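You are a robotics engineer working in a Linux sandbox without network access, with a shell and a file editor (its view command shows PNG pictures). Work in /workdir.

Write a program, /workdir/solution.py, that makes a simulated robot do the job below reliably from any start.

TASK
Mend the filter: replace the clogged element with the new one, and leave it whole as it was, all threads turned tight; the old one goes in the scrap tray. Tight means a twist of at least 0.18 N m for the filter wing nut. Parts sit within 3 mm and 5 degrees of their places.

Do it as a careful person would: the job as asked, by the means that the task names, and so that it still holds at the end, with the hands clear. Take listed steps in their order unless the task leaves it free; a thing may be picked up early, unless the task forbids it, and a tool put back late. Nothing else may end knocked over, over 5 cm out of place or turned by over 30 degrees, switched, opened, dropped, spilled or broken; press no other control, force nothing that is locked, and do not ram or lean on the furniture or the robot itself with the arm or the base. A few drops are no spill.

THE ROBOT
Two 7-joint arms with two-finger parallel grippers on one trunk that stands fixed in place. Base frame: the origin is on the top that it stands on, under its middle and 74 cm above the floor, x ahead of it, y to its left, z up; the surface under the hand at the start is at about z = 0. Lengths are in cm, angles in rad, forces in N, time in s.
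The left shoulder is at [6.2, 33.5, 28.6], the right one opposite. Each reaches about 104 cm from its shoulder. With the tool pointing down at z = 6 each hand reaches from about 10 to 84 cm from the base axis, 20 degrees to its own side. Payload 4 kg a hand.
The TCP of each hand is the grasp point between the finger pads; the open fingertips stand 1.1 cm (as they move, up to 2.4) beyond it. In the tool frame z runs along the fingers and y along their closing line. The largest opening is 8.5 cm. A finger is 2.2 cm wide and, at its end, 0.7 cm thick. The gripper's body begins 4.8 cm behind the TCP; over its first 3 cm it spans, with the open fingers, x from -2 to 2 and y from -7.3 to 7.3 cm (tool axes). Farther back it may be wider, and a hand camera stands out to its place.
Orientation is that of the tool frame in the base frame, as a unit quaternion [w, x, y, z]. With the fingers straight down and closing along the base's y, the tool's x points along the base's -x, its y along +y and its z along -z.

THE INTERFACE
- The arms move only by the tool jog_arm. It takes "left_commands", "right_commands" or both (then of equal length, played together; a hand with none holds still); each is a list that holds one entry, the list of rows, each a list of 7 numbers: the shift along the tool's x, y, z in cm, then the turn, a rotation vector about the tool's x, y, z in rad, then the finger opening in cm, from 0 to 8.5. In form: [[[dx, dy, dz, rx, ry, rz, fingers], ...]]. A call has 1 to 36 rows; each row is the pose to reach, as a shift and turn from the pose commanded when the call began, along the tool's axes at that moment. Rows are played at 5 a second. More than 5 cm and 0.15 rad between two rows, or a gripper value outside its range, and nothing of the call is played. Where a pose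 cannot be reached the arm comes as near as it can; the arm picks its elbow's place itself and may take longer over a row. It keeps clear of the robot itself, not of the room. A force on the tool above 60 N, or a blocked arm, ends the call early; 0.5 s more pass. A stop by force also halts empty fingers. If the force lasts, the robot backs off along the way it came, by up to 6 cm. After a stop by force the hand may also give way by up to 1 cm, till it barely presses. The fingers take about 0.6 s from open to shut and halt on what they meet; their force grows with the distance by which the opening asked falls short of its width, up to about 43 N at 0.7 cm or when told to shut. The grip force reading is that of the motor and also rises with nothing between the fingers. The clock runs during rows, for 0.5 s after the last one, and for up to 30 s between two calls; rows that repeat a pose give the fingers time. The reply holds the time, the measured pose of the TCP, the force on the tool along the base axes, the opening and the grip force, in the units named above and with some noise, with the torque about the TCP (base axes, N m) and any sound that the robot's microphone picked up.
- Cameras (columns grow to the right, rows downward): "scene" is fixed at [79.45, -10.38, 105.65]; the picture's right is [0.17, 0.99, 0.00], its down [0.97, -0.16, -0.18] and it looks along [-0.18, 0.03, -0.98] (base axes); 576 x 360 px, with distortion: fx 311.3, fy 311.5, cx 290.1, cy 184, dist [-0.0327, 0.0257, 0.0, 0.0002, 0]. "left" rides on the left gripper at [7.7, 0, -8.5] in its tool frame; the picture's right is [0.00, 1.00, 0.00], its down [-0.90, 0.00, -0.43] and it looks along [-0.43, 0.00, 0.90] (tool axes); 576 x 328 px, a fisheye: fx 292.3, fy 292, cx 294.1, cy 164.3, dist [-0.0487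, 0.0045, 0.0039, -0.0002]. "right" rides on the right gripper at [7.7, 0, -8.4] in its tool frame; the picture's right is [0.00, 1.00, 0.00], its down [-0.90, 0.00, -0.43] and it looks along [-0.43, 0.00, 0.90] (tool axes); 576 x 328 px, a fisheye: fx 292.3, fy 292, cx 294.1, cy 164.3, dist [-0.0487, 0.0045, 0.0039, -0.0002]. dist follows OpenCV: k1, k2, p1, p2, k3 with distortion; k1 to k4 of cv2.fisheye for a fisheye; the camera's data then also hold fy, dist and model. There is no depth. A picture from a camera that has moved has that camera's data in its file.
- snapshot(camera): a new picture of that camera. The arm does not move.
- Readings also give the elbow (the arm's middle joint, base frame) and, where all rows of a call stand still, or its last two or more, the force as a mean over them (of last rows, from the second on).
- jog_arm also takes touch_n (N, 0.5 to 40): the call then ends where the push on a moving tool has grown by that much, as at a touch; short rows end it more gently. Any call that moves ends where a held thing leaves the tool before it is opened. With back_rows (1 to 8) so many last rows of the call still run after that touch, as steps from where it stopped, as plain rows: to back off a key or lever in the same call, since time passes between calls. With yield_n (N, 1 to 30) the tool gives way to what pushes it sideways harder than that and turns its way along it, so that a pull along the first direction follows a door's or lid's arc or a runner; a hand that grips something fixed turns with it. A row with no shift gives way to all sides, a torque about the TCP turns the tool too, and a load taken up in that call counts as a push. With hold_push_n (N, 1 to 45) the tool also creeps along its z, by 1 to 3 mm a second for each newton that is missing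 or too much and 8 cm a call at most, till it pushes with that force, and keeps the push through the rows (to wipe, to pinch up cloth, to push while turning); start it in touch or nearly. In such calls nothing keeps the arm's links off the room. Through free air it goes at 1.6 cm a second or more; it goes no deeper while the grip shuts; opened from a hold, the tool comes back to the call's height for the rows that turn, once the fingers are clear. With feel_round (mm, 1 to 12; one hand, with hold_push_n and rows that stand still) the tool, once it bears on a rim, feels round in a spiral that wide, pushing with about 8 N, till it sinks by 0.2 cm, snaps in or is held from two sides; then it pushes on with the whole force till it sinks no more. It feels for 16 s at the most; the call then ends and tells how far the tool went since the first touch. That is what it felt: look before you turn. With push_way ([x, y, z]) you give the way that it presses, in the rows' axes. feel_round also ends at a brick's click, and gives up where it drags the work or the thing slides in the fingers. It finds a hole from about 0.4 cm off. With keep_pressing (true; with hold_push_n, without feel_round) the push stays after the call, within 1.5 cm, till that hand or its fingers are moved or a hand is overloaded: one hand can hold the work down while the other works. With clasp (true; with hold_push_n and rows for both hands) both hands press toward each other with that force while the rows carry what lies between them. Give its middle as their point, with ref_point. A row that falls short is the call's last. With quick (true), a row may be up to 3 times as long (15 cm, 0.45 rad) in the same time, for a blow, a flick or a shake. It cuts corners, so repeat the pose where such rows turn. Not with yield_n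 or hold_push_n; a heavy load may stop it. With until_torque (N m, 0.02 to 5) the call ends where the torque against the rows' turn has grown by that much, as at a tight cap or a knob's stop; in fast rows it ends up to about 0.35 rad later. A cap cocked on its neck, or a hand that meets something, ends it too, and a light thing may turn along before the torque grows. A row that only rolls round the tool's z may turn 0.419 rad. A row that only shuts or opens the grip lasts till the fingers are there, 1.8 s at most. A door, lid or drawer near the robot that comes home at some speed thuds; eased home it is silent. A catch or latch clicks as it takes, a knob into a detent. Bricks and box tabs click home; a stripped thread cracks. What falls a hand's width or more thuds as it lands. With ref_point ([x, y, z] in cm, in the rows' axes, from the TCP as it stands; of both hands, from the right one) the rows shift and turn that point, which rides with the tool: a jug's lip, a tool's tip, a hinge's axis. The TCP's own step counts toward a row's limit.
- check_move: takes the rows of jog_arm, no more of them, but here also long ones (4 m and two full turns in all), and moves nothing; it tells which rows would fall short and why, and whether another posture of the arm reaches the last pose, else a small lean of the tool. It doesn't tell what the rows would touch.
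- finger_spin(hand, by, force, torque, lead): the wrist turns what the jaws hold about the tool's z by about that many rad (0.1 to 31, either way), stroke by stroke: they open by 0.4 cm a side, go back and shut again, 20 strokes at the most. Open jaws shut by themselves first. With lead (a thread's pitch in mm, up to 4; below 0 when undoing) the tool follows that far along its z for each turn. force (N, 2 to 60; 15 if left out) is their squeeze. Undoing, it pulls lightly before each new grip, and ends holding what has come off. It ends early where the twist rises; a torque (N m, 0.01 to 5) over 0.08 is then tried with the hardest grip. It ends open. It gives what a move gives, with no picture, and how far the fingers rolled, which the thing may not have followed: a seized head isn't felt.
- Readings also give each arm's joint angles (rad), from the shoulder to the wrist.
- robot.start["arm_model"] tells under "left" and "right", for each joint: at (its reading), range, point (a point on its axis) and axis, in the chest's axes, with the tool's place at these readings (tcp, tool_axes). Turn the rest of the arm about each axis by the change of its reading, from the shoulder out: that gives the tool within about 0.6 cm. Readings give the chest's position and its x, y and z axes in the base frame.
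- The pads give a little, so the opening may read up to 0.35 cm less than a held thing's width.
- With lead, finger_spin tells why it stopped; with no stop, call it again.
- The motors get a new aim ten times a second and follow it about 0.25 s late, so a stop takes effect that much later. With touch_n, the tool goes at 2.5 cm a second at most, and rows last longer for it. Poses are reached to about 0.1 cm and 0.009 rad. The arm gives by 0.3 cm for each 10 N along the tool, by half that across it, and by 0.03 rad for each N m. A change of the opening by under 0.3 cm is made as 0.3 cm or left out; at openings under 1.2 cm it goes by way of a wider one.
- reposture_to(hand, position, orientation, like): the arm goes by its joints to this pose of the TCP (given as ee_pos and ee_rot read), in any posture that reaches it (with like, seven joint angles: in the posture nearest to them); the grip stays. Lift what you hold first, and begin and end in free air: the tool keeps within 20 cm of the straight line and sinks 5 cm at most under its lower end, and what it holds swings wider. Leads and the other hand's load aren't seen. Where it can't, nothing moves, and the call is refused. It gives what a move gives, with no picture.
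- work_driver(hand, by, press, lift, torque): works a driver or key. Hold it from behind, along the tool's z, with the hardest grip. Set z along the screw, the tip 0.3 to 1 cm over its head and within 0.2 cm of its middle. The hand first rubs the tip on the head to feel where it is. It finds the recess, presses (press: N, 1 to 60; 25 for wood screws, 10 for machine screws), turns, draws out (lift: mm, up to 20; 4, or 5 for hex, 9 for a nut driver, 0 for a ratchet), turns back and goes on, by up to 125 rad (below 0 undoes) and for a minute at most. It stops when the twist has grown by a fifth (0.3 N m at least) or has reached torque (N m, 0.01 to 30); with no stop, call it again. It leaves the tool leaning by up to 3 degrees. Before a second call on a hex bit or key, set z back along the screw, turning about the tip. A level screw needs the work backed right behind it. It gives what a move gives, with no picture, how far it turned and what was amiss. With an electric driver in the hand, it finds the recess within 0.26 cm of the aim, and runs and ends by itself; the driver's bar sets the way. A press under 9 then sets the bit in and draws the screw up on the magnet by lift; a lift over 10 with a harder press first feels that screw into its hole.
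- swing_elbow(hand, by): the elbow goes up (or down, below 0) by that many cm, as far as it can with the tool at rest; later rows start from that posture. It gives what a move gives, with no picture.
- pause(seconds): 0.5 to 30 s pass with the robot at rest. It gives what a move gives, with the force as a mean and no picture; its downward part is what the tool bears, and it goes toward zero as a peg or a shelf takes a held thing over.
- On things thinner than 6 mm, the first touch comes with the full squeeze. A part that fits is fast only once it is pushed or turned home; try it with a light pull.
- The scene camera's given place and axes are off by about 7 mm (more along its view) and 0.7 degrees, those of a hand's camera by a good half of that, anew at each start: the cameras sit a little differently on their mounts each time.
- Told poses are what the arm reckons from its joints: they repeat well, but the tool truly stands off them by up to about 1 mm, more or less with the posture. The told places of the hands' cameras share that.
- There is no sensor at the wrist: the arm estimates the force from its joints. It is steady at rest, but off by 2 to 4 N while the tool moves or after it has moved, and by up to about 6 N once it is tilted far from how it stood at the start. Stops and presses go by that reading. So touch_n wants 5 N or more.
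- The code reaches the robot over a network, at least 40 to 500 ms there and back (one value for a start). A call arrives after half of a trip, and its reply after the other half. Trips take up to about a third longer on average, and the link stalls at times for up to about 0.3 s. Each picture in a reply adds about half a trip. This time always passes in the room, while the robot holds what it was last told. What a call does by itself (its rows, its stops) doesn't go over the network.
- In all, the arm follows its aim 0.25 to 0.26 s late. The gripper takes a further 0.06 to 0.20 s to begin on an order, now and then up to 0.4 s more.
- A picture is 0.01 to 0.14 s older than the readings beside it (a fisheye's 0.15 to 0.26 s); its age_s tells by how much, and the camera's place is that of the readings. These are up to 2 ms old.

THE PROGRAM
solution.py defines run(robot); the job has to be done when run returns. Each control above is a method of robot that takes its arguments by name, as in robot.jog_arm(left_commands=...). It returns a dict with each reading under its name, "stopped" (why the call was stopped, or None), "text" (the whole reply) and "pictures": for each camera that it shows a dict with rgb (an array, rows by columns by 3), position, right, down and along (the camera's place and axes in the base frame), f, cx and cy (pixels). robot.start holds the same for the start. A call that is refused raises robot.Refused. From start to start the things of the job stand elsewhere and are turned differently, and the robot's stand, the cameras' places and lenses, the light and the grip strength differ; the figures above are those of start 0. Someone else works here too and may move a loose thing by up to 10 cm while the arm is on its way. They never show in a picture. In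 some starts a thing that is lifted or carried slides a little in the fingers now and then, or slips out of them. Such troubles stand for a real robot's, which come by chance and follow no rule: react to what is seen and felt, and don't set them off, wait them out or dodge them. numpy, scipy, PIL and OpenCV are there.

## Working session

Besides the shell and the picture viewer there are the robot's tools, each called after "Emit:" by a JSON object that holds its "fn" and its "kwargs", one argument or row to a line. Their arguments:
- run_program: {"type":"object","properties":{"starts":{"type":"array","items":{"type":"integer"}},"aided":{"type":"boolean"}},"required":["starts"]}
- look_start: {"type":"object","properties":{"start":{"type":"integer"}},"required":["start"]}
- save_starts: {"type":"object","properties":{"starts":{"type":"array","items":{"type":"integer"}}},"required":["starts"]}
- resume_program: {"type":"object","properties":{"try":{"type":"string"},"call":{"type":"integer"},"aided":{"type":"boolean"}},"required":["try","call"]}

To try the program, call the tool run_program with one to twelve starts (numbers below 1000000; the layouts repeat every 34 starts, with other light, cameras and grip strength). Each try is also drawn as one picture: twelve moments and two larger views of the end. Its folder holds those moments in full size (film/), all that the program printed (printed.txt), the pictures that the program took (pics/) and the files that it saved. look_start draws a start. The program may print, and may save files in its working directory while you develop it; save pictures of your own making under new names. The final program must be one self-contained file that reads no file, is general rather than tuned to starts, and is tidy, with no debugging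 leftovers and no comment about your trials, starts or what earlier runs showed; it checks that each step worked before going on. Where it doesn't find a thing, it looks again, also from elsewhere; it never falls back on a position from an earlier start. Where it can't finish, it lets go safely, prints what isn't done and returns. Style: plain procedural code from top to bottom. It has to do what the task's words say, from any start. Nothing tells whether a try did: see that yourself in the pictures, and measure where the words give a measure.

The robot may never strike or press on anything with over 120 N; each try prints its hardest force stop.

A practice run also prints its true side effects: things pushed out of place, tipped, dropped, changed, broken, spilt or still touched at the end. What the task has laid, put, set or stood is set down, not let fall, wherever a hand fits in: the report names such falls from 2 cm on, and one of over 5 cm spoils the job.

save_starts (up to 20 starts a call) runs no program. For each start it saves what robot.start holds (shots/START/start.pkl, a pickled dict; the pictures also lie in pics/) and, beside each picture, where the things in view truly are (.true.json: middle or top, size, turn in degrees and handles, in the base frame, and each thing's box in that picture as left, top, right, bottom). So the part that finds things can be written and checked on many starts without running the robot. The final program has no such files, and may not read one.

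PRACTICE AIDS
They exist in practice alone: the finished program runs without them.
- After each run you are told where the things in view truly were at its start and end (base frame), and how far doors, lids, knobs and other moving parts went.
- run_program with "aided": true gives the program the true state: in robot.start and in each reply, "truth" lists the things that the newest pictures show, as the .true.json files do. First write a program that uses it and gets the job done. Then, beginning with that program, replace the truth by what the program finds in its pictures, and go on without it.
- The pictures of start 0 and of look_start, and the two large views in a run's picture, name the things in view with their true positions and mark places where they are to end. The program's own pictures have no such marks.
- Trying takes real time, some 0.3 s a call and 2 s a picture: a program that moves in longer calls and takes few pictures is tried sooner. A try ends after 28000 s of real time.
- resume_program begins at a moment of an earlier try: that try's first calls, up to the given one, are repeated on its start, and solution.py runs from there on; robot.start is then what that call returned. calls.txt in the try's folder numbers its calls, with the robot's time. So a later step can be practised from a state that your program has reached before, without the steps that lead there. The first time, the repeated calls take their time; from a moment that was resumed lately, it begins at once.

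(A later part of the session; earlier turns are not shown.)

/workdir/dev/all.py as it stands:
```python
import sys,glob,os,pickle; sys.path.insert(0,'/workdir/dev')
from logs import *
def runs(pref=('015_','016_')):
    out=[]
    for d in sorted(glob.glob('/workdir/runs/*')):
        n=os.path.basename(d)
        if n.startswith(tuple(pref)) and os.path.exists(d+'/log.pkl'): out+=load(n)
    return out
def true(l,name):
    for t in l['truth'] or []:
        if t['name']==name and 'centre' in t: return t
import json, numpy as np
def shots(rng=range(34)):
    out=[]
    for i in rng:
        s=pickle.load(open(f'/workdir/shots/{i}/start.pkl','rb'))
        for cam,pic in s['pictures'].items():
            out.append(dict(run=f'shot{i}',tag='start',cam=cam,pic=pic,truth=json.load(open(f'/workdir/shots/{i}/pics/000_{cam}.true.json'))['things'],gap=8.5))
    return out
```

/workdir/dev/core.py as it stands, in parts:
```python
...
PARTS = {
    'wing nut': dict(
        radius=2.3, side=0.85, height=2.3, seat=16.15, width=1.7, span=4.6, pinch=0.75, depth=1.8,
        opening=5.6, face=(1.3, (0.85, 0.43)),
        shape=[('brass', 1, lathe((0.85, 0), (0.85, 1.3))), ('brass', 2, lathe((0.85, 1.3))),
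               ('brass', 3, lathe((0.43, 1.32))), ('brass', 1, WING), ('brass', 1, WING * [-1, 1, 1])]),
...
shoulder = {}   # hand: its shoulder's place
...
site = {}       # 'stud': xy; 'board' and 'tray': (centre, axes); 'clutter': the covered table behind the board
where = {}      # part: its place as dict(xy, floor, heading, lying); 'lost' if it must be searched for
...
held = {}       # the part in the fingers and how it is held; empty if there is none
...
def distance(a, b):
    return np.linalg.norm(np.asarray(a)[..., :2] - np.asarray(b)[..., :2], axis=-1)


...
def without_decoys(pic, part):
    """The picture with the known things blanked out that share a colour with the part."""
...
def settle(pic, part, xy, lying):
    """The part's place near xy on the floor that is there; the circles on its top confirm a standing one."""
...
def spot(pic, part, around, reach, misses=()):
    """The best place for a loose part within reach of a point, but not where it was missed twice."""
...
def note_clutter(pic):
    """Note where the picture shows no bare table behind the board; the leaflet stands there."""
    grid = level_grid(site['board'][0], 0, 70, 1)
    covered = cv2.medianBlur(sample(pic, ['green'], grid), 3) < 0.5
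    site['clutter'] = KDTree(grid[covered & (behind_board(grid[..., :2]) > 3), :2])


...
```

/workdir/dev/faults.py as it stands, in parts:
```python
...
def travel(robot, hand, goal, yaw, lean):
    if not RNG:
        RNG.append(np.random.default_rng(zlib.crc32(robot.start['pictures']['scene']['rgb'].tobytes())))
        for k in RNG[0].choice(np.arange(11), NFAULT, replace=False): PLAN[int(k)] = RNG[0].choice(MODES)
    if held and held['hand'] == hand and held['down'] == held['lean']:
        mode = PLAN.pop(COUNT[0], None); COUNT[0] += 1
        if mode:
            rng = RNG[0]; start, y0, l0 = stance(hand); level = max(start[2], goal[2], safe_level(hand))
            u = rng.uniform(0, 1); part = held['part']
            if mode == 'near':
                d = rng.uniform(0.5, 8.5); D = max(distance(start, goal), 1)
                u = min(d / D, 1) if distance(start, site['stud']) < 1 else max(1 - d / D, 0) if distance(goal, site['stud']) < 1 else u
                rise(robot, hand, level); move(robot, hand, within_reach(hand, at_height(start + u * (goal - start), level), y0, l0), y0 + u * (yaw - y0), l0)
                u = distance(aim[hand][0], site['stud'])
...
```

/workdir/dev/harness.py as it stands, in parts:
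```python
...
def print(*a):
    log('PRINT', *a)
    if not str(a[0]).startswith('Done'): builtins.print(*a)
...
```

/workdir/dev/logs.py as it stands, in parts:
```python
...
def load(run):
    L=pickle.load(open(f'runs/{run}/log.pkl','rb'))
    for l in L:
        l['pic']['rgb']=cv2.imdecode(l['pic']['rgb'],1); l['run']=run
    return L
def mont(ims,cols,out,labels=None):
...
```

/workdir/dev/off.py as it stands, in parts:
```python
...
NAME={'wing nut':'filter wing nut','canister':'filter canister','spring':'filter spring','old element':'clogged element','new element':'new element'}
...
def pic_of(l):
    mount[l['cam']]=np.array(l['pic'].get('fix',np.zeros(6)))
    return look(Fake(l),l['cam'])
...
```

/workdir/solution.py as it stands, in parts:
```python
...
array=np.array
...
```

```bash
cd /workdir && cat > dev/t_spot.py <<'E'
import sys; sys.path.insert(0,'dev')
from off import *
import random,collections
shoulder.update(left=np.array([6.2,33.5,28.6]),right=np.array([6.2,-33.5,28.6]))
random.seed(0); res=collections.defaultdict(list); t0=time.time()
for d in sorted(glob.glob('runs/020*')+glob.glob('runs/019*')):
    L=load(os.path.basename(d)); site.update(L[-1]['site']); p0=pic_of(L[0]); note_clutter(p0); seen=set()
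    for i,l in enumerate(L):
        if 'close_look' not in l['tag']: continue
        for part,n in NAME.items():
            t=true(l,n)
            if not t or distance(t['centre'],l['tcp'])>5 or distance(t['centre'],site['stud'])<1 or t['centre'][2]<0: continue
            k=(part,tuple(np.round(t['centre'])))
            if k in seen: continue
            seen.add(k)
            site.update(l['site']); where.clear(); where.update(l['where'])
            s=spot(pic_of(l),part,np.array(t['centre'][:2]),PARTS[part]['radius']+2)
            ly=45<t['tilt']<135
            e=distance(s['xy'],t['centre']) if s['score'] else 9
            res[part,ly].append((e,s['score'],s.get('lying')==ly))
            if e>0.7 or s['score']<0.3 or s.get('lying')!=ly: print(l['run'],i,part,t['centre'],t['tilt'],'err %.1f score %.2f'%(e,s['score']),s.get('lying'),s.get('floor'))
for k in sorted(res):
    a=np.array(res[k]); print(k,len(a),'err med %.2f'%np.median(a[:,0]),'score',np.percentile(a[:,1],[0,10,50]),'ok',a[:,2].sum())
print(time.time()-t0)
E
python3 dev/t_spot.py
```

```text
020_start10 59 old element [37.7, 4.0, 5.3] 118 err 1.1 score 0.49 True 1.5
020_start11 56 canister [44.4, 3.0, 6.5] 0 err 0.8 score 0.36 True 1.5
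020_start21 23 canister [48.8, 1.7, 15.3] 46 err 1.6 score 0.34 True 11.7
('canister', False) 18 err med 0.07 score [0.35 0.42 0.69] ok 17.0
('canister', True) 6 err med 0.31 score [0.34 0.36 0.57] ok 6.0
('new element', False) 41 err med 0.06 score [0.58 0.65 0.82] ok 41.0
('new element', True) 4 err med 0.14 score [0.51 0.51 0.53] ok 4.0
('old element', False) 5 err med 0.08 score [0.38 0.39 0.74] ok 5.0
('old element', True) 5 err med 0.23 score [0.42 0.44 0.49] ok 5.0
('spring', False) 16 err med 0.09 score [0.32 0.38 0.49] ok 16.0
('wing nut', False) 15 err med 0.05 score [0.59 0.6  0.72] ok 15.0
('wing nut', True) 13 err med 0.17 score [0.55 0.6  0.66] ok 13.0
90.46428513526917
```

```bash
cd /workdir && cat > dev/t_one.py <<'E'
import sys; sys.path.insert(0,'dev')
from off import *
run,i,part=sys.argv[1],int(sys.argv[2]),sys.argv[3]
L=load(run); site.update(L[-1]['site']); note_clutter(pic_of(L[0])); l=L[i]; site.update(l['site']); where.update(l['where']); p=pic_of(l); t=true(l,NAME[part]); print(l['tag'],t,l['tcp'])
xy=np.array(t['centre'][:2])
for ly in (False,True): print(settle(p,part,xy,ly))
q=without_decoys(p,part); print(spot(p,part,xy,PARTS[part]['radius']+2))
mont([p['rgb'],q['rgb']*q['clear'][...,None]],2,'dev/a.png')
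E
python3 dev/t_one.py 020_start11 56 canister; grep -n "pic 5[3-9]" -A3 runs/020_start11/out.txt | cut -c1-220
```

```text
set_aside/take/locate/close_look {'name': 'filter canister', 'centre': [44.4, 3.0, 6.5], 'size': [7.5, 7.5, 10.0], 'yaw': 74.0, 'tilt': 0, 'foot_top_z': [1.5, 11.5]} [47.97, 5.48, 8.78]
{'xy': array([44.09,  3.  ]), 'floor': 1.5, 'lying': False, 'heading': np.float64(0.0), 'score': np.float32(0.2528815), 'edges': np.float32(0.06877169)}
{'xy': array([44.71,  1.97]), 'floor': 1.5, 'lying': True, 'heading': np.float64(5.105088062083414), 'score': np.float32(0.35158223), 'edges': np.float32(0.14933783)}
{'xy': array([44.54,  2.26]), 'floor': 1.5, 'lying': True, 'heading': np.float64(5.145088062083414), 'score': np.float32(0.36420694), 'edges': np.float32(0.15481631)}
217: 663.0   pic 53 left set_aside/take/search/look_down (55.53 2.98 25.99) q (0.18 0.55 -0.59 1.42 0.40 0.98 -0.28)
218- 663.0 spot (pic spring (55.49 3.05) 16) -> {xy=(66.50 9.86) floor=1.50 lying=True heading=0.04 score=0.28 edges=0.22} TRUE (105.60 48.00 -73.10) 1.34 0
219: 667.2   pic 54 left set_aside/take/search/look_down (55.56 -9.00 26.05) q (0.41 0.72 -0.61 1.13 0.47 1.12 -0.28)
220- 667.2 spot (pic spring (55.54 -8.95) 16) -> {xy=(51.90 4.81) floor=2.30 lying=True heading=0.39 score=0.29 edges=0.17} TRUE (105.60 48.00 -73.10) 1.34 0
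221: 672.0   pic 55 left set_aside/take/search/look_down (41.44 2.99 25.98) q (0.14 0.30 -0.71 1.80 0.29 0.83 -0.25)
222- 672.0 spot (pic spring (41.49 2.99) 16) -> {xy=(47.24 5.14) floor=1.50 lying=True heading=0.47 score=0.33 edges=0.20} TRUE (105.60 48.00 -73.10) 1.34 0
223- 672.0 free_spot ({cost=1.80 hand=left tcp=(47.98 5.52 4.29) level=8.85 yaw=3.61 lean=-0.40 down=1.15 gap=4.80 width=2.40 part=spring exact=False}) -> ((56.57 -15.95) 1.07)
224- 672.0 plan_grip (spring {xy=(47.24 5.14) floor=1.50 lying=True heading=0.47 score=0.33 edges=0.20}) -> {cost=1.80 hand=left tcp=(47.98 5.52 4.29) level=8.85 yaw=3.61 lean=-0.40 down=1.15 gap=4.80 width=2.40 part=spr
225: 679.1   pic 56 left set_aside/take/locate/close_look (47.97 5.48 8.78) q (0.37 0.73 -0.33 1.61 0.29 0.86 -1.29)
226- 679.1 spot (pic spring (47.24 5.14) 3.25) -> {score=0} TRUE (105.60 48.00 -73.10) 1.34 0
227- 679.1 PRINT Trouble: the spring could not be picked up.
228- 680.5 fingers (left 5.60) -> 5.64
229: 698.7   pic 57 left set_aside/take/search/look_down (47.20 5.14 26.01) q (0.15 0.35 -0.59 1.70 0.29 0.86 -0.24)
230- 698.7 spot (pic spring (47.24 5.14) 16) -> {xy=(45.60 4.46) floor=1.50 lying=True heading=0.39 score=0.30 edges=0.23} TRUE (105.60 48.00 -73.10) 1.34 0
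231- 698.7 plan_grip (spring {xy=(45.60 4.46) floor=1.50 lying=True heading=0.39 score=0.30 edges=0.23}) -> None TRUE (105.60 48.00 -73.10) 1.34 0
232: 701.7   pic 58 left set_aside/take/search/look_down (45.62 4.48 26.02) q (0.16 0.33 -0.60 1.73 0.28 0.85 -0.23)
233- 701.7 spot (pic spring (45.60 4.46) 16) -> {xy=(46.51 4.84) floor=1.50 lying=True heading=0.48 score=0.38 edges=0.27} TRUE (105.60 48.00 -73.10) 1.34 0
234- 701.7 plan_grip (spring {xy=(46.51 4.84) floor=1.50 lying=True heading=0.48 score=0.38 edges=0.27}) -> None TRUE (105.60 48.00 -73.10) 1.34 0
235: 703.7   pic 59 left set_aside/take/search/look_down (46.49 4.84 26.04) q (0.16 0.34 -0.59 1.71 0.28 0.86 -0.23)
236- 703.7 spot (pic spring (46.51 4.84) 16) -> {xy=(53.24 -1.93) floor=2.30 lying=True heading=1.57 score=0.22 edges=0.13} TRUE (105.60 48.00 -73.10) 1.34 0
237- 707.1   pic 60 left set_aside/take/search/look_down (41.53 3.01 25.99) q (0.19 0.28 -0.64 1.80 0.26 0.82 -0.22)
238- 707.1 spot (pic spring (41.49 2.99) 16) -> {xy=(47.08 5.12) floor=1.50 lying=True heading=0.47 score=0.33 edges=0.20} TRUE (105.60 48.00 -73.10) 1.34 0
```

View /workdir/dev/a.png

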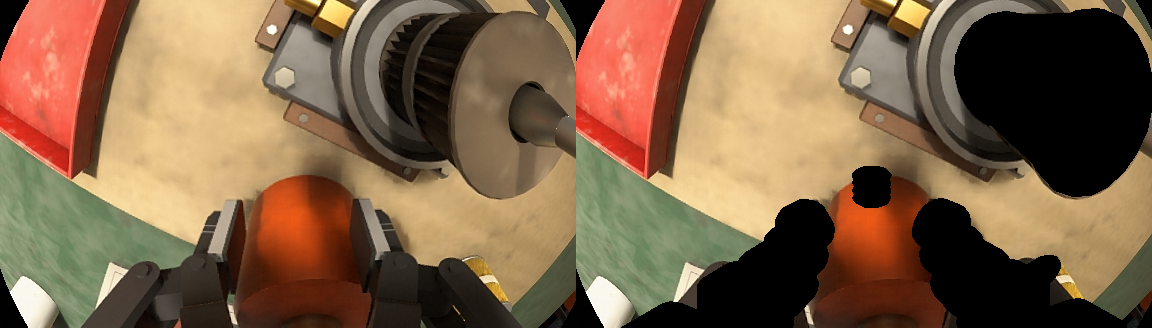

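```bash
cd /workdir && python3 - <<'E'
s=open('dev/faults.py').read()
s=s.replace("mode = PLAN.pop(COUNT[0], None); COUNT[0] += 1","mode = globals().get('FORCED', {}).pop(held['part'], None) or PLAN.pop(COUNT[0], None); COUNT[0] += 1")
open('dev/faults.py','w').write(s)
E
(cat dev/core.py dev/harness.py; echo "NFAULT, MODES, FORCED = 2, ['slip'], {'wing nut': 'topple'}"; cat dev/faults.py) > solution.py; python3 -m pyflakes dev/core.py 2>&1 | head
```

```text
python3.13: No module named pyflakes
```

Emit:
{"fn": "run_program", "kwargs": {
  "starts": [0,1,2,3,4,5,7,9,13,14,24,26],
  "aided": true
}}

```text
start 0: the program ran to its end; ended at 1369 s after 627 calls; force stops 0; side effects: of new on the floor; picture: runs/022_start0/film.png
truly, at the start (base frame, cm): new element middle [68.3, -20.9, 4.6], turned 29.0 degrees; filter canister middle [56.5, -7.0, 10.5], turned 90.0 degrees; filter wing nut middle [56.5, -7.0, 16.6], turned 90.0 degrees; scrap tray top [48.5, 16.5, 1.9], turned 90.0 degrees; oil filter leaflet middle [22.6, -1.7, 13.3], turned 79.0 degrees; scrap tray middle [48.5, 16.5, 2.9], turned 90.0 degrees; oil filter base middle [56.5, -7.0, 8.9], turned 90.0 degrees; oil filter parts board middle [53.5, -7.0, 1.1], turned 90.0 degrees
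truly, at the end (base frame, cm): new element middle [111.1, 5.6, -71.4], turned -70.0 degrees; filter canister middle [56.5, -7.0, 10.5], turned 90.0 degrees; filter wing nut middle [56.5, -7.0, 16.6], turned 90.0 degrees; scrap tray top [48.5, 16.5, 1.9], turned 90.0 degrees; scrap tray middle [48.5, 16.5, 2.9], turned 90.0 degrees
FAULT slip new element
Trouble: the new element slipped out of the fingers.
Trouble: the new element is nowhere to be seen.
Trouble: the new element is nowhere to be seen.
Trouble: the new element is nowhere to be seen.
Trouble: the new element is nowhere to be seen.
Trouble: the new element is nowhere to be seen.
Not done: bring the new element within reach
Not done: undo the wing nut
Not done: set the wing nut aside
Not done: set the canister aside
Not done: set the spring aside
Not done: put the old element in the tray
Not done: fit the new element
Not done: refit the spring
Not done: refit the canister
Not done: start the wing nut on its thread
Not done: tighten the wing nut

start 1: the program ran to its end; ended at 911 s after 400 calls; force stops 0; side effects: none; picture: runs/022_start1/film.png
truly, at the start (base frame, cm): new element middle [72.7, 26.4, 4.6], turned 180.0 degrees; filter canister middle [47.0, 21.5, 10.5], turned 180.0 degrees; filter wing nut middle [47.0, 21.5, 16.6], turned 180.0 degrees; scrap tray top [23.5, 13.5, 1.9], turned 180.0 degrees; oil filter leaflet middle [45.1, -14.2, 13.3], turned -176.0 degrees; scrap tray middle [23.5, 13.5, 2.9], turned 180.0 degrees; oil filter base middle [47.0, 21.5, 8.9], turned 180.0 degrees; oil filter parts board middle [47.0, 18.5, 1.1], turned 180.0 degrees
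truly, at the end (base frame, cm): filter canister middle [47.0, 21.4, 10.5], turned -175.0 degrees; filter wing nut middle [47.0, 21.5, 16.6], turned 100.0 degrees; clogged element middle [23.0, 13.6, 5.0], turned 146.0 degrees; scrap tray top [23.5, 13.5, 1.9], turned 180.0 degrees; oil filter base middle [47.0, 21.5, 8.9], turned 179.0 degrees; oil filter leaflet middle [45.1, -14.2, 13.3], turned -176.0 degrees; oil filter parts board middle [47.0, 18.5, 1.1], turned 180.0 degrees
FAULT slip new element
Trouble: the new element slipped out of the fingers.
FAULT topple wing nut
Trouble: the wing nut slipped out of the fingers.
The wing nut is tight at about 0.69 N m.

start 2: the program ran to its end; ended at 1392 s after 634 calls; force stops 0; side effects: none; picture: runs/022_start2/film.png
truly, at the start (base frame, cm): new element middle [58.7, -22.4, 4.6], turned 100.0 degrees; filter canister middle [56.5, -7.0, 10.5], turned 90.0 degrees; filter wing nut middle [56.5, -7.0, 16.6], turned 90.0 degrees; scrap tray top [48.5, 16.5, 1.9], turned 90.0 degrees; oil filter leaflet middle [25.3, 5.2, 13.3], turned 95.0 degrees; scrap tray middle [48.5, 16.5, 2.9], turned 90.0 degrees; oil filter base middle [56.5, -7.0, 8.9], turned 90.0 degrees; oil filter parts board middle [53.5, -7.0, 1.1], turned 90.0 degrees
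truly, at the end (base frame, cm): filter canister middle [56.5, -7.0, 10.5], turned -84.0 degrees; filter wing nut middle [56.5, -7.0, 16.6], turned 85.0 degrees; clogged element middle [48.5, 16.6, 5.0], turned 111.0 degrees; scrap tray top [48.6, 16.6, 1.9], turned 90.0 degrees; scrap tray middle [48.6, 16.6, 2.9], turned 90.0 degrees
FAULT topple wing nut
Trouble: the wing nut slipped out of the fingers.
Trouble: the wing nut could not be picked up.
FAULT slip canister
Trouble: the canister slipped out of the fingers.
FAULT slip old element
Trouble: the old element slipped out of the fingers.
The wing nut is tight at about 0.57 N m.

start 3: the program ran to its end; ended at 1363 s after 610 calls; force stops 0; side effects: none; picture: runs/022_start3/film.png
truly, at the start (base frame, cm): new element middle [66.7, -14.9, 4.6], turned -123.0 degrees; filter canister middle [44.9, -0.4, 10.5], turned 135.0 degrees; filter wing nut middle [44.9, -0.4, 16.6], turned 135.0 degrees; scrap tray top [22.6, 10.6, 1.9], turned 135.0 degrees; oil filter leaflet middle [24.7, -23.6, 13.3], turned 133.0 degrees; scrap tray middle [22.6, 10.6, 2.9], turned 135.0 degrees; oil filter base middle [44.9, -0.4, 8.9], turned 135.0 degrees; oil filter parts board middle [42.8, -2.5, 1.1], turned 135.0 degrees
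truly, at the end (base frame, cm): filter canister middle [45.0, -0.4, 10.5], turned 130.0 degrees; filter wing nut middle [44.9, -0.4, 16.6], turned -108.0 degrees; clogged element middle [22.4, 10.7, 5.0], turned 150.0 degrees; scrap tray top [22.6, 10.6, 1.9], turned 135.0 degrees; oil filter leaflet middle [24.7, -23.6, 13.3], turned 133.0 degrees
FAULT topple wing nut
Trouble: the wing nut slipped out of the fingers.
Trouble: the wing nut slipped out of the fingers.
FAULT slip old element
Trouble: the old element slipped out of the fingers.
FAULT slip old element
Trouble: the old element slipped out of the fingers.
Trouble: the old element does not go down into the tray.
Trouble: something is in the way of the old element.
Trouble: the old element slipped out of the fingers.
Trouble: the new element slipped out of the fingers.
Trouble: the new element slipped out of the fingers.
Trouble: the new element slipped out of the fingers.
Trouble: the wing nut slipped out of the fingers.
The wing nut is tight at about 0.73 N m.

start 4: the program ran to its end; ended at 687 s after 346 calls; force stops 0; side effects: none; picture: runs/022_start4/film.png
truly, at the start (base frame, cm): new element middle [74.5, 23.8, 4.6], turned 145.0 degrees; filter canister middle [57.0, 26.5, 10.5], turned 180.0 degrees; filter wing nut middle [57.0, 26.5, 16.6], turned 180.0 degrees; scrap tray top [33.5, 18.5, 1.9], turned 180.0 degrees; oil filter leaflet middle [62.0, -10.1, 13.3], turned 164.0 degrees; scrap tray middle [33.5, 18.5, 2.9], turned 180.0 degrees; oil filter base middle [57.0, 26.5, 8.9], turned 180.0 degrees
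truly, at the end (base frame, cm): new element middle [57.2, 13.9, 4.6], turned 128.0 degrees; filter spring middle [57.0, 26.5, 12.6], turned 180.0 degrees; filter canister middle [75.0, 35.1, 6.1], turned 59.0 degrees; filter wing nut middle [67.2, 14.2, 2.7], turned -41.0 degrees; clogged element middle [57.0, 26.5, 8.6], turned 180.0 degrees; scrap tray top [33.5, 18.5, 1.9], turned 180.0 degrees; oil filter base middle [57.0, 26.5, 8.9], turned 180.0 degrees; oil filter parts board middle [57.0, 23.5, 1.1], turned 180.0 degrees; scrap tray middle [33.5, 18.5, 2.9], turned 180.0 degrees
Trouble: the left hand did not get where it was sent.
FAULT slip canister
Trouble: the canister slipped out of the fingers.
Trouble: the canister could not be picked up.
Trouble: the canister could not be picked up.
Trouble: the left hand did not get where it was sent.
Trouble: the left hand did not get where it was sent.
Trouble: the left hand did not get where it was sent.
Not done: set the canister aside
Not done: set the spring aside
Not done: put the old element in the tray
Not done: fit the new element
Not done: refit the spring
Not done: refit the canister
Not done: start the wing nut on its thread
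Not done: tighten the wing nut
Trouble: the left hand did not get where it was sent.

start 5: the program ran to its end; ended at 861 s after 439 calls; force stops 0; side effects: none; picture: runs/022_start5/film.png
truly, at the start (base frame, cm): new element middle [67.3, -3.4, 4.6], turned -133.0 degrees; filter canister middle [56.5, 3.0, 10.5], turned 90.0 degrees; filter wing nut middle [56.5, 3.0, 16.6], turned 90.0 degrees; scrap tray top [48.5, 26.5, 1.9], turned 90.0 degrees; oil filter leaflet middle [20.5, -3.7, 13.3], turned 88.0 degrees; scrap tray middle [48.5, 26.5, 2.9], turned 90.0 degrees; oil filter base middle [56.5, 3.0, 8.9], turned 90.0 degrees; oil filter parts board middle [53.5, 3.0, 1.1], turned 90.0 degrees
truly, at the end (base frame, cm): filter canister middle [56.5, 3.1, 10.5], turned 81.0 degrees; filter wing nut middle [56.5, 3.0, 16.6], turned 86.0 degrees; clogged element middle [48.5, 26.4, 5.0], turned 109.0 degrees; scrap tray top [48.5, 26.5, 1.9], turned 90.0 degrees; scrap tray middle [48.5, 26.5, 2.9], turned 90.0 degrees
FAULT topple wing nut
Trouble: the wing nut slipped out of the fingers.
FAULT slip old element
Trouble: the old element slipped out of the fingers.
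The wing nut is tight at about 0.64 N m.

start 7: the program ran to its end; ended at 959 s after 499 calls; force stops 0; side effects: none; picture: runs/022_start7/film.png
truly, at the start (base frame, cm): new element middle [60.8, -12.0, 4.6], turned -44.0 degrees; filter canister middle [48.4, 3.2, 10.5], turned 135.0 degrees; filter wing nut middle [48.4, 3.2, 16.6], turned 135.0 degrees; scrap tray top [26.2, 14.1, 1.9], turned 135.0 degrees; oil filter leaflet middle [27.2, -26.2, 13.3], turned 132.0 degrees; oil filter base middle [48.4, 3.2, 8.9], turned 135.0 degrees; oil filter parts board middle [46.3, 1.1, 1.1], turned 135.0 degrees; scrap tray middle [26.2, 14.1, 2.9], turned 135.0 degrees
truly, at the end (base frame, cm): filter canister middle [48.4, 3.3, 10.5], turned -134.0 degrees; filter wing nut middle [48.4, 3.2, 16.6], turned -101.0 degrees; clogged element middle [26.0, 14.2, 5.0], turned 134.0 degrees; scrap tray top [26.2, 14.1, 1.9], turned 135.0 degrees; oil filter leaflet middle [27.2, -26.2, 13.3], turned 132.0 degrees
Trouble: the left hand did not get where it was sent.
FAULT slip canister
Trouble: the canister slipped out of the fingers.
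FAULT slip old element
Trouble: the old element slipped out of the fingers.
The wing nut is tight at about 0.72 N m.

start 9: the program ran to its end; ended at 1095 s after 553 calls; force stops 0; side effects: none; picture: runs/022_start9/film.png
truly, at the start (base frame, cm): new element middle [55.2, -21.3, 4.6], turned 151.0 degrees; filter canister middle [56.5, -7.0, 10.5], turned 90.0 degrees; filter wing nut middle [56.5, -7.0, 16.6], turned 90.0 degrees; scrap tray top [48.5, 16.5, 1.9], turned 90.0 degrees; oil filter leaflet middle [21.8, 3.6, 13.3], turned 83.0 degrees; oil filter base middle [56.5, -7.0, 8.9], turned 90.0 degrees; scrap tray middle [48.5, 16.5, 2.9], turned 90.0 degrees; oil filter parts board middle [53.5, -7.0, 1.1], turned 90.0 degrees
truly, at the end (base frame, cm): filter canister middle [56.5, -7.0, 10.5], turned 88.0 degrees; filter wing nut middle [56.5, -6.9, 16.6], turned -97.0 degrees; clogged element middle [48.5, 16.6, 5.0], turned 111.0 degrees; scrap tray top [48.5, 16.5, 1.9], turned 90.0 degrees; scrap tray middle [48.5, 16.5, 2.9], turned 90.0 degrees
Trouble: the left hand did not get where it was sent.
FAULT slip spring
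Trouble: the spring slipped out of the fingers.
FAULT slip spring
Trouble: the spring slipped out of the fingers.
Trouble: the left hand did not get where it was sent.
Trouble: the left hand did not get where it was sent.
Trouble: the left hand did not get where it was sent.
The wing nut is tight at about 0.60 N m.

start 13: the program ran to its end; ended at 1614 s after 887 calls; force stops 0; side effects: none; picture: runs/022_start13/film.png
truly, at the start (base frame, cm): new element middle [64.5, -9.3, 4.6], turned -32.0 degrees; filter canister middle [52.0, -0.4, 10.5], turned 135.0 degrees; filter wing nut middle [52.0, -0.4, 16.6], turned 135.0 degrees; scrap tray top [29.7, 10.6, 1.9], turned 135.0 degrees; oil filter base middle [52.0, -0.4, 8.9], turned 135.0 degrees; scrap tray middle [29.7, 10.6, 2.9], turned 135.0 degrees; oil filter parts board middle [49.9, -2.5, 1.1], turned 135.0 degrees; oil filter leaflet middle [35.8, -32.6, 13.3], turned 138.0 degrees
truly, at the end (base frame, cm): new element middle [37.7, 22.5, 4.6], turned 30.0 degrees; filter canister middle [52.0, -0.2, 10.5], turned 136.0 degrees; filter wing nut middle [42.4, 4.9, 2.3], turned 169.0 degrees; scrap tray top [29.7, 10.6, 1.9], turned 135.0 degrees; oil filter leaflet middle [35.8, -32.6, 13.3], turned 138.0 degrees
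FAULT topple wing nut
Trouble: the wing nut slipped out of the fingers.
Trouble: the wing nut could not be picked up.
Trouble: the wing nut could not be picked up.
Trouble: the wing nut could not be picked up.
Trouble: the wing nut could not be picked up.
Trouble: the wing nut could not be picked up.
Not done: set the wing nut aside
Not done: set the canister aside
Not done: set the spring aside
Not done: put the old element in the tray
Not done: fit the new element
Not done: refit the spring
Not done: refit the canister
Not done: start the wing nut on its thread
Not done: tighten the wing nut

start 14: the program ran to its end; ended at 733 s after 336 calls; force stops 0; side effects: none; picture: runs/022_start14/film.png
truly, at the start (base frame, cm): new element middle [68.1, -10.9, 4.6], turned 113.0 degrees; filter canister middle [56.5, -7.0, 10.5], turned 90.0 degrees; filter wing nut middle [56.5, -7.0, 16.6], turned 90.0 degrees; scrap tray top [48.5, 16.5, 1.9], turned 90.0 degrees; oil filter leaflet middle [20.6, 2.4, 13.3], turned 101.0 degrees; oil filter base middle [56.5, -7.0, 8.9], turned 90.0 degrees; scrap tray middle [48.5, 16.5, 2.9], turned 90.0 degrees; oil filter parts board middle [53.5, -7.0, 1.1], turned 90.0 degrees
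truly, at the end (base frame, cm): new element middle [56.5, -6.9, 8.6], turned 136.0 degrees; filter spring middle [45.3, -12.5, 2.6], turned -110.0 degrees; filter canister middle [62.5, 16.1, 6.5], turned 112.0 degrees; filter wing nut middle [62.5, 7.0, 2.4], turned -28.0 degrees; clogged element middle [48.6, 16.5, 5.0], turned 107.0 degrees; scrap tray top [48.5, 16.5, 1.9], turned 90.0 degrees; scrap tray middle [48.5, 16.5, 2.9], turned 90.0 degrees
FAULT topple wing nut
Trouble: the wing nut slipped out of the fingers.
FAULT slip spring
Trouble: the spring slipped out of the fingers.
Trouble: the left hand did not get where it was sent.
Trouble: the left hand did not get where it was sent.
Trouble: the left hand did not get where it was sent.
Trouble: the left hand did not get where it was sent.
Trouble: the left hand did not get where it was sent.
Not done: refit the spring
Not done: refit the canister
Not done: start the wing nut on its thread
Not done: tighten the wing nut
Trouble: something is in the way of the spring.

start 24: the program ran to its end; ended at 2730 s after 1116 calls; force stops 0; side effects: none; picture: runs/022_start24/film.png
truly, at the start (base frame, cm): new element middle [65.6, -12.3, 4.6], turned -106.0 degrees; filter canister middle [52.0, -0.4, 10.5], turned 135.0 degrees; filter wing nut middle [52.0, -0.4, 16.6], turned 135.0 degrees; scrap tray top [29.7, 10.6, 1.9], turned 135.0 degrees; oil filter leaflet middle [24.4, -25.1, 13.3], turned 128.0 degrees; scrap tray middle [29.7, 10.6, 2.9], turned 135.0 degrees; oil filter base middle [52.0, -0.4, 8.9], turned 135.0 degrees; oil filter parts board middle [49.9, -2.5, 1.1], turned 135.0 degrees
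truly, at the end (base frame, cm): new element middle [51.9, -0.3, 8.6], turned -109.0 degrees; filter spring middle [56.5, 11.0, 2.6], turned -11.0 degrees; filter canister middle [37.2, -2.3, 6.5], turned 120.0 degrees; filter wing nut middle [43.6, -8.7, 2.7], turned -26.0 degrees; clogged element middle [29.5, 10.6, 5.0], turned 127.0 degrees; scrap tray top [29.7, 10.6, 1.9], turned 135.0 degrees; oil filter leaflet middle [24.4, -25.1, 13.3], turned 128.0 degrees
Trouble: the new element slipped out of the fingers.
Trouble: the left hand did not get where it was sent.
Trouble: the canister slipped out of the fingers.
FAULT slip new element
Trouble: the new element slipped out of the fingers.
FAULT slip spring
Trouble: the spring slipped out of the fingers.
Trouble: the spring could not be picked up.
Trouble: the spring could not be picked up.
Trouble: the spring could not be picked up.
Trouble: the spring could not be picked up.
Trouble: the spring could not be picked up.
Not done: refit the spring
Not done: refit the canister
Not done: start the wing nut on its thread
Not done: tighten the wing nut

start 26: the program ran to its end; ended at 1389 s after 706 calls; force stops 0; side effects: none; picture: runs/022_start26/film.png
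truly, at the start (base frame, cm): new element middle [58.9, -17.2, 4.6], turned 37.0 degrees; filter canister middle [51.5, -2.0, 10.5], turned 90.0 degrees; filter wing nut middle [51.5, -2.0, 16.6], turned 90.0 degrees; scrap tray top [43.5, 21.5, 1.9], turned 90.0 degrees; oil filter base middle [51.5, -2.0, 8.9], turned 90.0 degrees; oil filter leaflet middle [16.9, -4.2, 13.3], turned 92.0 degrees; oil filter parts board middle [48.5, -2.0, 1.1], turned 90.0 degrees; scrap tray middle [43.5, 21.5, 2.9], turned 90.0 degrees
truly, at the end (base frame, cm): new element middle [51.6, -2.0, 8.6], turned 43.0 degrees; filter spring middle [51.5, -2.0, 12.6], turned 120.0 degrees; filter canister middle [29.7, -15.6, 3.8], turned 5.0 degrees; filter wing nut middle [58.0, 12.6, 2.7], turned 175.0 degrees; clogged element middle [43.4, 21.6, 5.0], turned 96.0 degrees; scrap tray top [43.5, 21.5, 1.9], turned 90.0 degrees; scrap tray middle [43.5, 21.5, 2.9], turned 90.0 degrees
FAULT topple wing nut
Trouble: the wing nut slipped out of the fingers.
Trouble: the wing nut could not be picked up.
Trouble: the canister could not be picked up.
Trouble: something is in the way of the canister.
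Trouble: something is in the way of the canister.
FAULT slip canister
Trouble: the canister slipped out of the fingers.
FAULT slip canister
Trouble: the canister slipped out of the fingers.
Trouble: something is in the way of the canister.
Trouble: the right hand did not get where it was sent.
Trouble: the right hand did not get where it was sent.
Trouble: the right hand did not get where it was sent.
Trouble: the right hand did not get where it was sent.
Not done: refit the canister
Not done: start the wing nut on its thread
Not done: tighten the wing nut
Trouble: the right hand did not get where it was sent.
```

```bash
cd /workdir && for s in 4 7 9 14 24 26; do echo == $s; grep -n -B2 "did not get where" runs/022_start$s/out.txt | cut -c1-330 | head -14; done
```

```text
== 4
101- 223.4 free_spot ({hand=left tcp=(57.02 26.50 18.70) yaw=4.58 lean=0 down=0 gap=5.60 width=1.70 part=wing nut exact=False}) -> ((67.25 14.25) 2.84)
102- 226.5   !! jog_arm left (left hand out of reach, approached as far as the arm can: row 14 (row 14: joint 6 at its end (1 is at the shoulder); short by 0.4 cm and 0.087 rad)) (62.87 23.61 22.50) F (0.60 0.40 -1.10) q (0.16 1.08 0.17 0.39 -0.21 2.04 -0.15)
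103: 230.3 PRINT Trouble: the left hand did not get where it was sent.
--
653- 628.1 PRINT Trouble: the canister could not be picked up.
654- 630.0 fingers (left 8.50) -> 8.52
655: 649.0 PRINT Trouble: the left hand did not get where it was sent.
656- 650.2 fingers (left 8.50) -> 8.67
657: 652.3 PRINT Trouble: the left hand did not get where it was sent.
658- 653.4 fingers (left 8.50) -> 8.52
659: 673.1 PRINT Trouble: the left hand did not get where it was sent.
--
667- 673.1 PRINT Not done: tighten the wing nut
668- 674.3 fingers (left 8.50) -> 8.67
== 7
112- 253.1 free_spot ({hand=left tcp=(48.43 3.19 18.70) yaw=4.09 lean=0 down=0 gap=5.60 width=1.70 part=wing nut exact=False}) -> ((40.02 -5.14) 3.09)
113- 255.8   !! jog_arm left (left hand out of reach, approached as far as the arm can: row 17 (row 17: joint 6 at its end (1 is at the shoulder); short by 0.3 cm and 0.052 rad)) (49.16 -2.20 22.31) F (1.80 -0.10 -0.10) q (0.72 1.07 0.06 0.45 -0.00 2.05 0.13)
114: 260.6 PRINT Trouble: the left hand did not get where it was sent.
== 9
109- 249.3 free_spot ({hand=left tcp=(56.50 -6.97 18.70) yaw=4.04 lean=0 down=0 gap=5.60 width=1.70 part=wing nut exact=False}) -> ((62.39 17.57) 2.87)
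110- 252.1   !! jog_arm left (left hand out of reach, approached as far as the arm can: row 10 (row 10: joint 6 at its end (1 is at the shoulder); short by 0.9 cm and 0.122 rad)) (58.33 0.62 22.47) F (0.20 -0.70 1.10) q (0.52 1.15 0.30 0.21 -0.41 2.05 -0.47)
111: 255.2 PRINT Trouble: the left hand did not get where it was sent.
--
290- 599.0 grip (spring {xy=(67.00 0.31) floor=1.50 lying=True heading=0.00 score=0.28 edges=0.15}) -> False TRUE (45.50 -21.70 2.60) -1.43 90
291- 602.2   !! jog_arm left (left hand out of reach, approached as far as the arm can: row 10 (row 10: joint 4 at its end (1 is at the shoulder); short by 0.2 cm and 0.122 rad)) (66.34 0.11 25.88) F (-0.10 -0.50 -0.40) q (0.57 1.16 0.06 0.04 0.11 1.92 1.70)
292: 605.3 PRINT Trouble: the left hand did not get where it was sent.
--
311- 684.2 grip (spring {xy=(66.97 0.28) floor=1.50 lying=True heading=0.00 score=0.29 edges=0.17}) -> False TRUE (45.50 -21.70 2.60) -1.43 90
312- 687.4   !! jog_arm left (left hand out of reach, approached as far as the arm can: row 10 (row 10: joint 4 at its end (1 is at the shoulder); short by 0.3 cm and 0.122 rad)) (66.32 0.18 25.94) F (0.40 1.90 1.20) q (0.57 1.16 0.19 0.04 -0.02 1.92 1.69)
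313: 690.8 PRINT Trouble: the left hand did not get where it was sent.
--
326- 731.8 grip (spring {xy=(67.06 0.26) floor=1.50 lying=True heading=0.00 score=0.30 edges=0.18}) -> False TRUE (45.50 -21.70 2.60) -1.43 90
327- 735.0   !! jog_arm left (left hand out of reach, approached as far as the arm can: row 10 (row 10: joint 4 at its end (1 is at the shoulder); short by 0.2 cm and 0.122 rad)) (66.41 0.25 25.93) F (-1.40 -0.20 -0.50) q (0.57 1.16 0.38 0.04 -0.22 1.92 1.70)
== 14
306- 649.3 free_spot ({cost=0.09 hand=left tcp=(44.70 -12.37 4.23) level=8.85 yaw=-0.34 lean=-0.40 down=1.15 gap=4.40 width=2.40 part=spring exact=False}) -> ((46.48 5.00) 4.23)
307- 665.6   !! jog_arm left (the left forearm leant on something, up to 55 N hardest press of base, trunk or arm so far: 67 N stops so far: 1 stopped in row 8 (left hand): the arm was blocked (upper arm on something outside); the commanded pose is now the measured one) (46.09 2.83 11.05) F (-2.30 -1.00 0.80) q (1.53 1.31 0.95 1
308: 668.6 PRINT Trouble: the left hand did not get where it was sent.
--
321- 671.1 free_spot ({cost=0.09 hand=left tcp=(44.70 -12.37 4.23) level=8.85 yaw=-0.34 lean=-0.40 down=1.15 gap=4.40 width=2.40 part=spring exact=False}) -> ((46.48 5.00) 4.23)
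322- 671.1   !! jog_arm left (the left forearm leant on something, up to 59 N hardest press of base, trunk or arm so far: 67 N stops so far: 2 stopped in row 9 (left hand): the arm was blocked (upper arm on something outside); the commanded pose is now the measured one) (46.04 2.73 9.69) F (-2.50 0.30 1.60) q (1.49 1.29 0.83 1.2
323: 675.8 PRINT Trouble: the left hand did not get where it was sent.
--
336- 678.4 free_spot ({cost=0.09 hand=left tcp=(44.70 -12.37 4.23) level=8.85 yaw=-0.34 lean=-0.40 down=1.15 gap=4.40 width=2.40 part=spring exact=False}) -> ((46.48 5.00) 4.23)
337- 678.4   !! jog_arm left (the left forearm leant on something, up to 45 N hardest press of base, trunk or arm so far: 67 N stops so far: 2) (46.01 3.11 7.92) F (-2.30 -0.10 2.60) q (1.48 1.32 0.82 1.21 0.18 1.37 -2.13)
338: 682.4 PRINT Trouble: the left hand did not get where it was sent.
339- 682.4   !! jog_arm left (the left forearm leant on something, up to 43 N hardest press of base, trunk or arm so far: 67 N stops so far: 2) (45.85 3.32 21.13) F (-1.40 0.40 2.20) q (1.50 1.12 0.88 1.21 0.28 1.52 -1.96)
340: 685.2 PRINT Trouble: the left hand did not get where it was sent.
--
== 24
144- 371.9 free_spot ({hand=left tcp=(51.95 -0.34 18.70) yaw=4.08 lean=0 down=0 gap=5.60 width=1.70 part=wing nut exact=False}) -> ((43.55 -8.67) 3.10)
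145- 375.1   !! jog_arm left (left hand out of reach, approached as far as the arm can: row 14 (row 14: joint 6 at its end (1 is at the shoulder); short by 0.5 cm and 0.122 rad)) (52.41 -4.41 22.36) F (-2.50 -0.20 -2.20) q (0.63 1.14 -0.09 0.26 0.00 2.05 -0.26)
146: 379.2 PRINT Trouble: the left hand did not get where it was sent.
== 26
1155-1342.0 free_spot ({cost=3.09 hand=right tcp=(29.33 -8.17 4.08) level=12.60 yaw=5.24 lean=-0.40 down=1.15 gap=8.50 width=7.40 part=canister exact=False}) -> ((51.55 -19.93) 5.13)
1156-1342.0   !! jog_arm right (right hand out of reach, approached as far as the arm can: row 12 (row 12: joint 4 at its end (1 is at the shoulder); short by 1.0 cm and 0.087 rad)) (44.53 -4.57 26.50) F (2.30 -2.00 -5.00) q (0.73 0.30 -0.29 2.52 2.36 0.96 -2.83)
1157:1345.6 PRINT Trouble: the right hand did not get where it was sent.
--
1159-1345.6 free_spot ({cost=3.09 hand=right tcp=(29.33 -8.17 4.08) level=12.60 yaw=5.24 lean=-0.40 down=1.15 gap=8.50 width=7.40 part=canister exact=False}) -> ((51.55 -19.93) 5.13)
1160-1345.6   !! jog_arm right (right hand out of reach, approached as far as the arm can: row 1 (row 1: joint 4 at its end (1 is at the shoulder); short by 1.0 cm and 0.087 rad)) (44.54 -4.70 26.42) F (2.00 -3.20 -5.80) q (0.52 0.34 -0.54 2.53 2.36 1.03 -2.77)
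1161:1346.9 PRINT Trouble: the right hand did not get where it was sent.
--
1163-1346.9 free_spot ({cost=3.09 hand=right tcp=(29.33 -8.17 4.08) level=12.60 yaw=5.24 lean=-0.40 down=1.15 gap=8.50 width=7.40 part=canister exact=False}) -> ((51.55 -19.93) 5.13)
1164-1346.9   !! jog_arm right (right hand out of reach, approached as far as the arm can: row 1 (row 1: joint 4 at its end (1 is at the shoulder); short by 1.1 cm and 0.105 rad)) (44.59 -4.71 26.50) F (1.80 -2.70 -5.60) q (0.39 0.37 -0.69 2.53 2.34 1.07 -2.72)
1165:1347.9 PRINT Trouble: the right hand did not get where it was sent.
--
1167-1347.9 free_spot ({cost=3.09 hand=right tcp=(29.33 -8.17 4.08) level=12.60 yaw=5.24 lean=-0.40 down=1.15 gap=8.50 width=7.40 part=canister exact=False}) -> ((51.55 -19.93) 5.13)
1168-1347.9   !! jog_arm right (right hand out of reach, approached as far as the arm can: row 1 (row 1: joint 4 at its end (1 is at the shoulder); short by 1.1 cm and 0.105 rad)) (44.65 -4.82 26.55) F (2.00 -1.80 -5.20) q (0.28 0.41 -0.83 2.53 2.32 1.11 -2.66)
```

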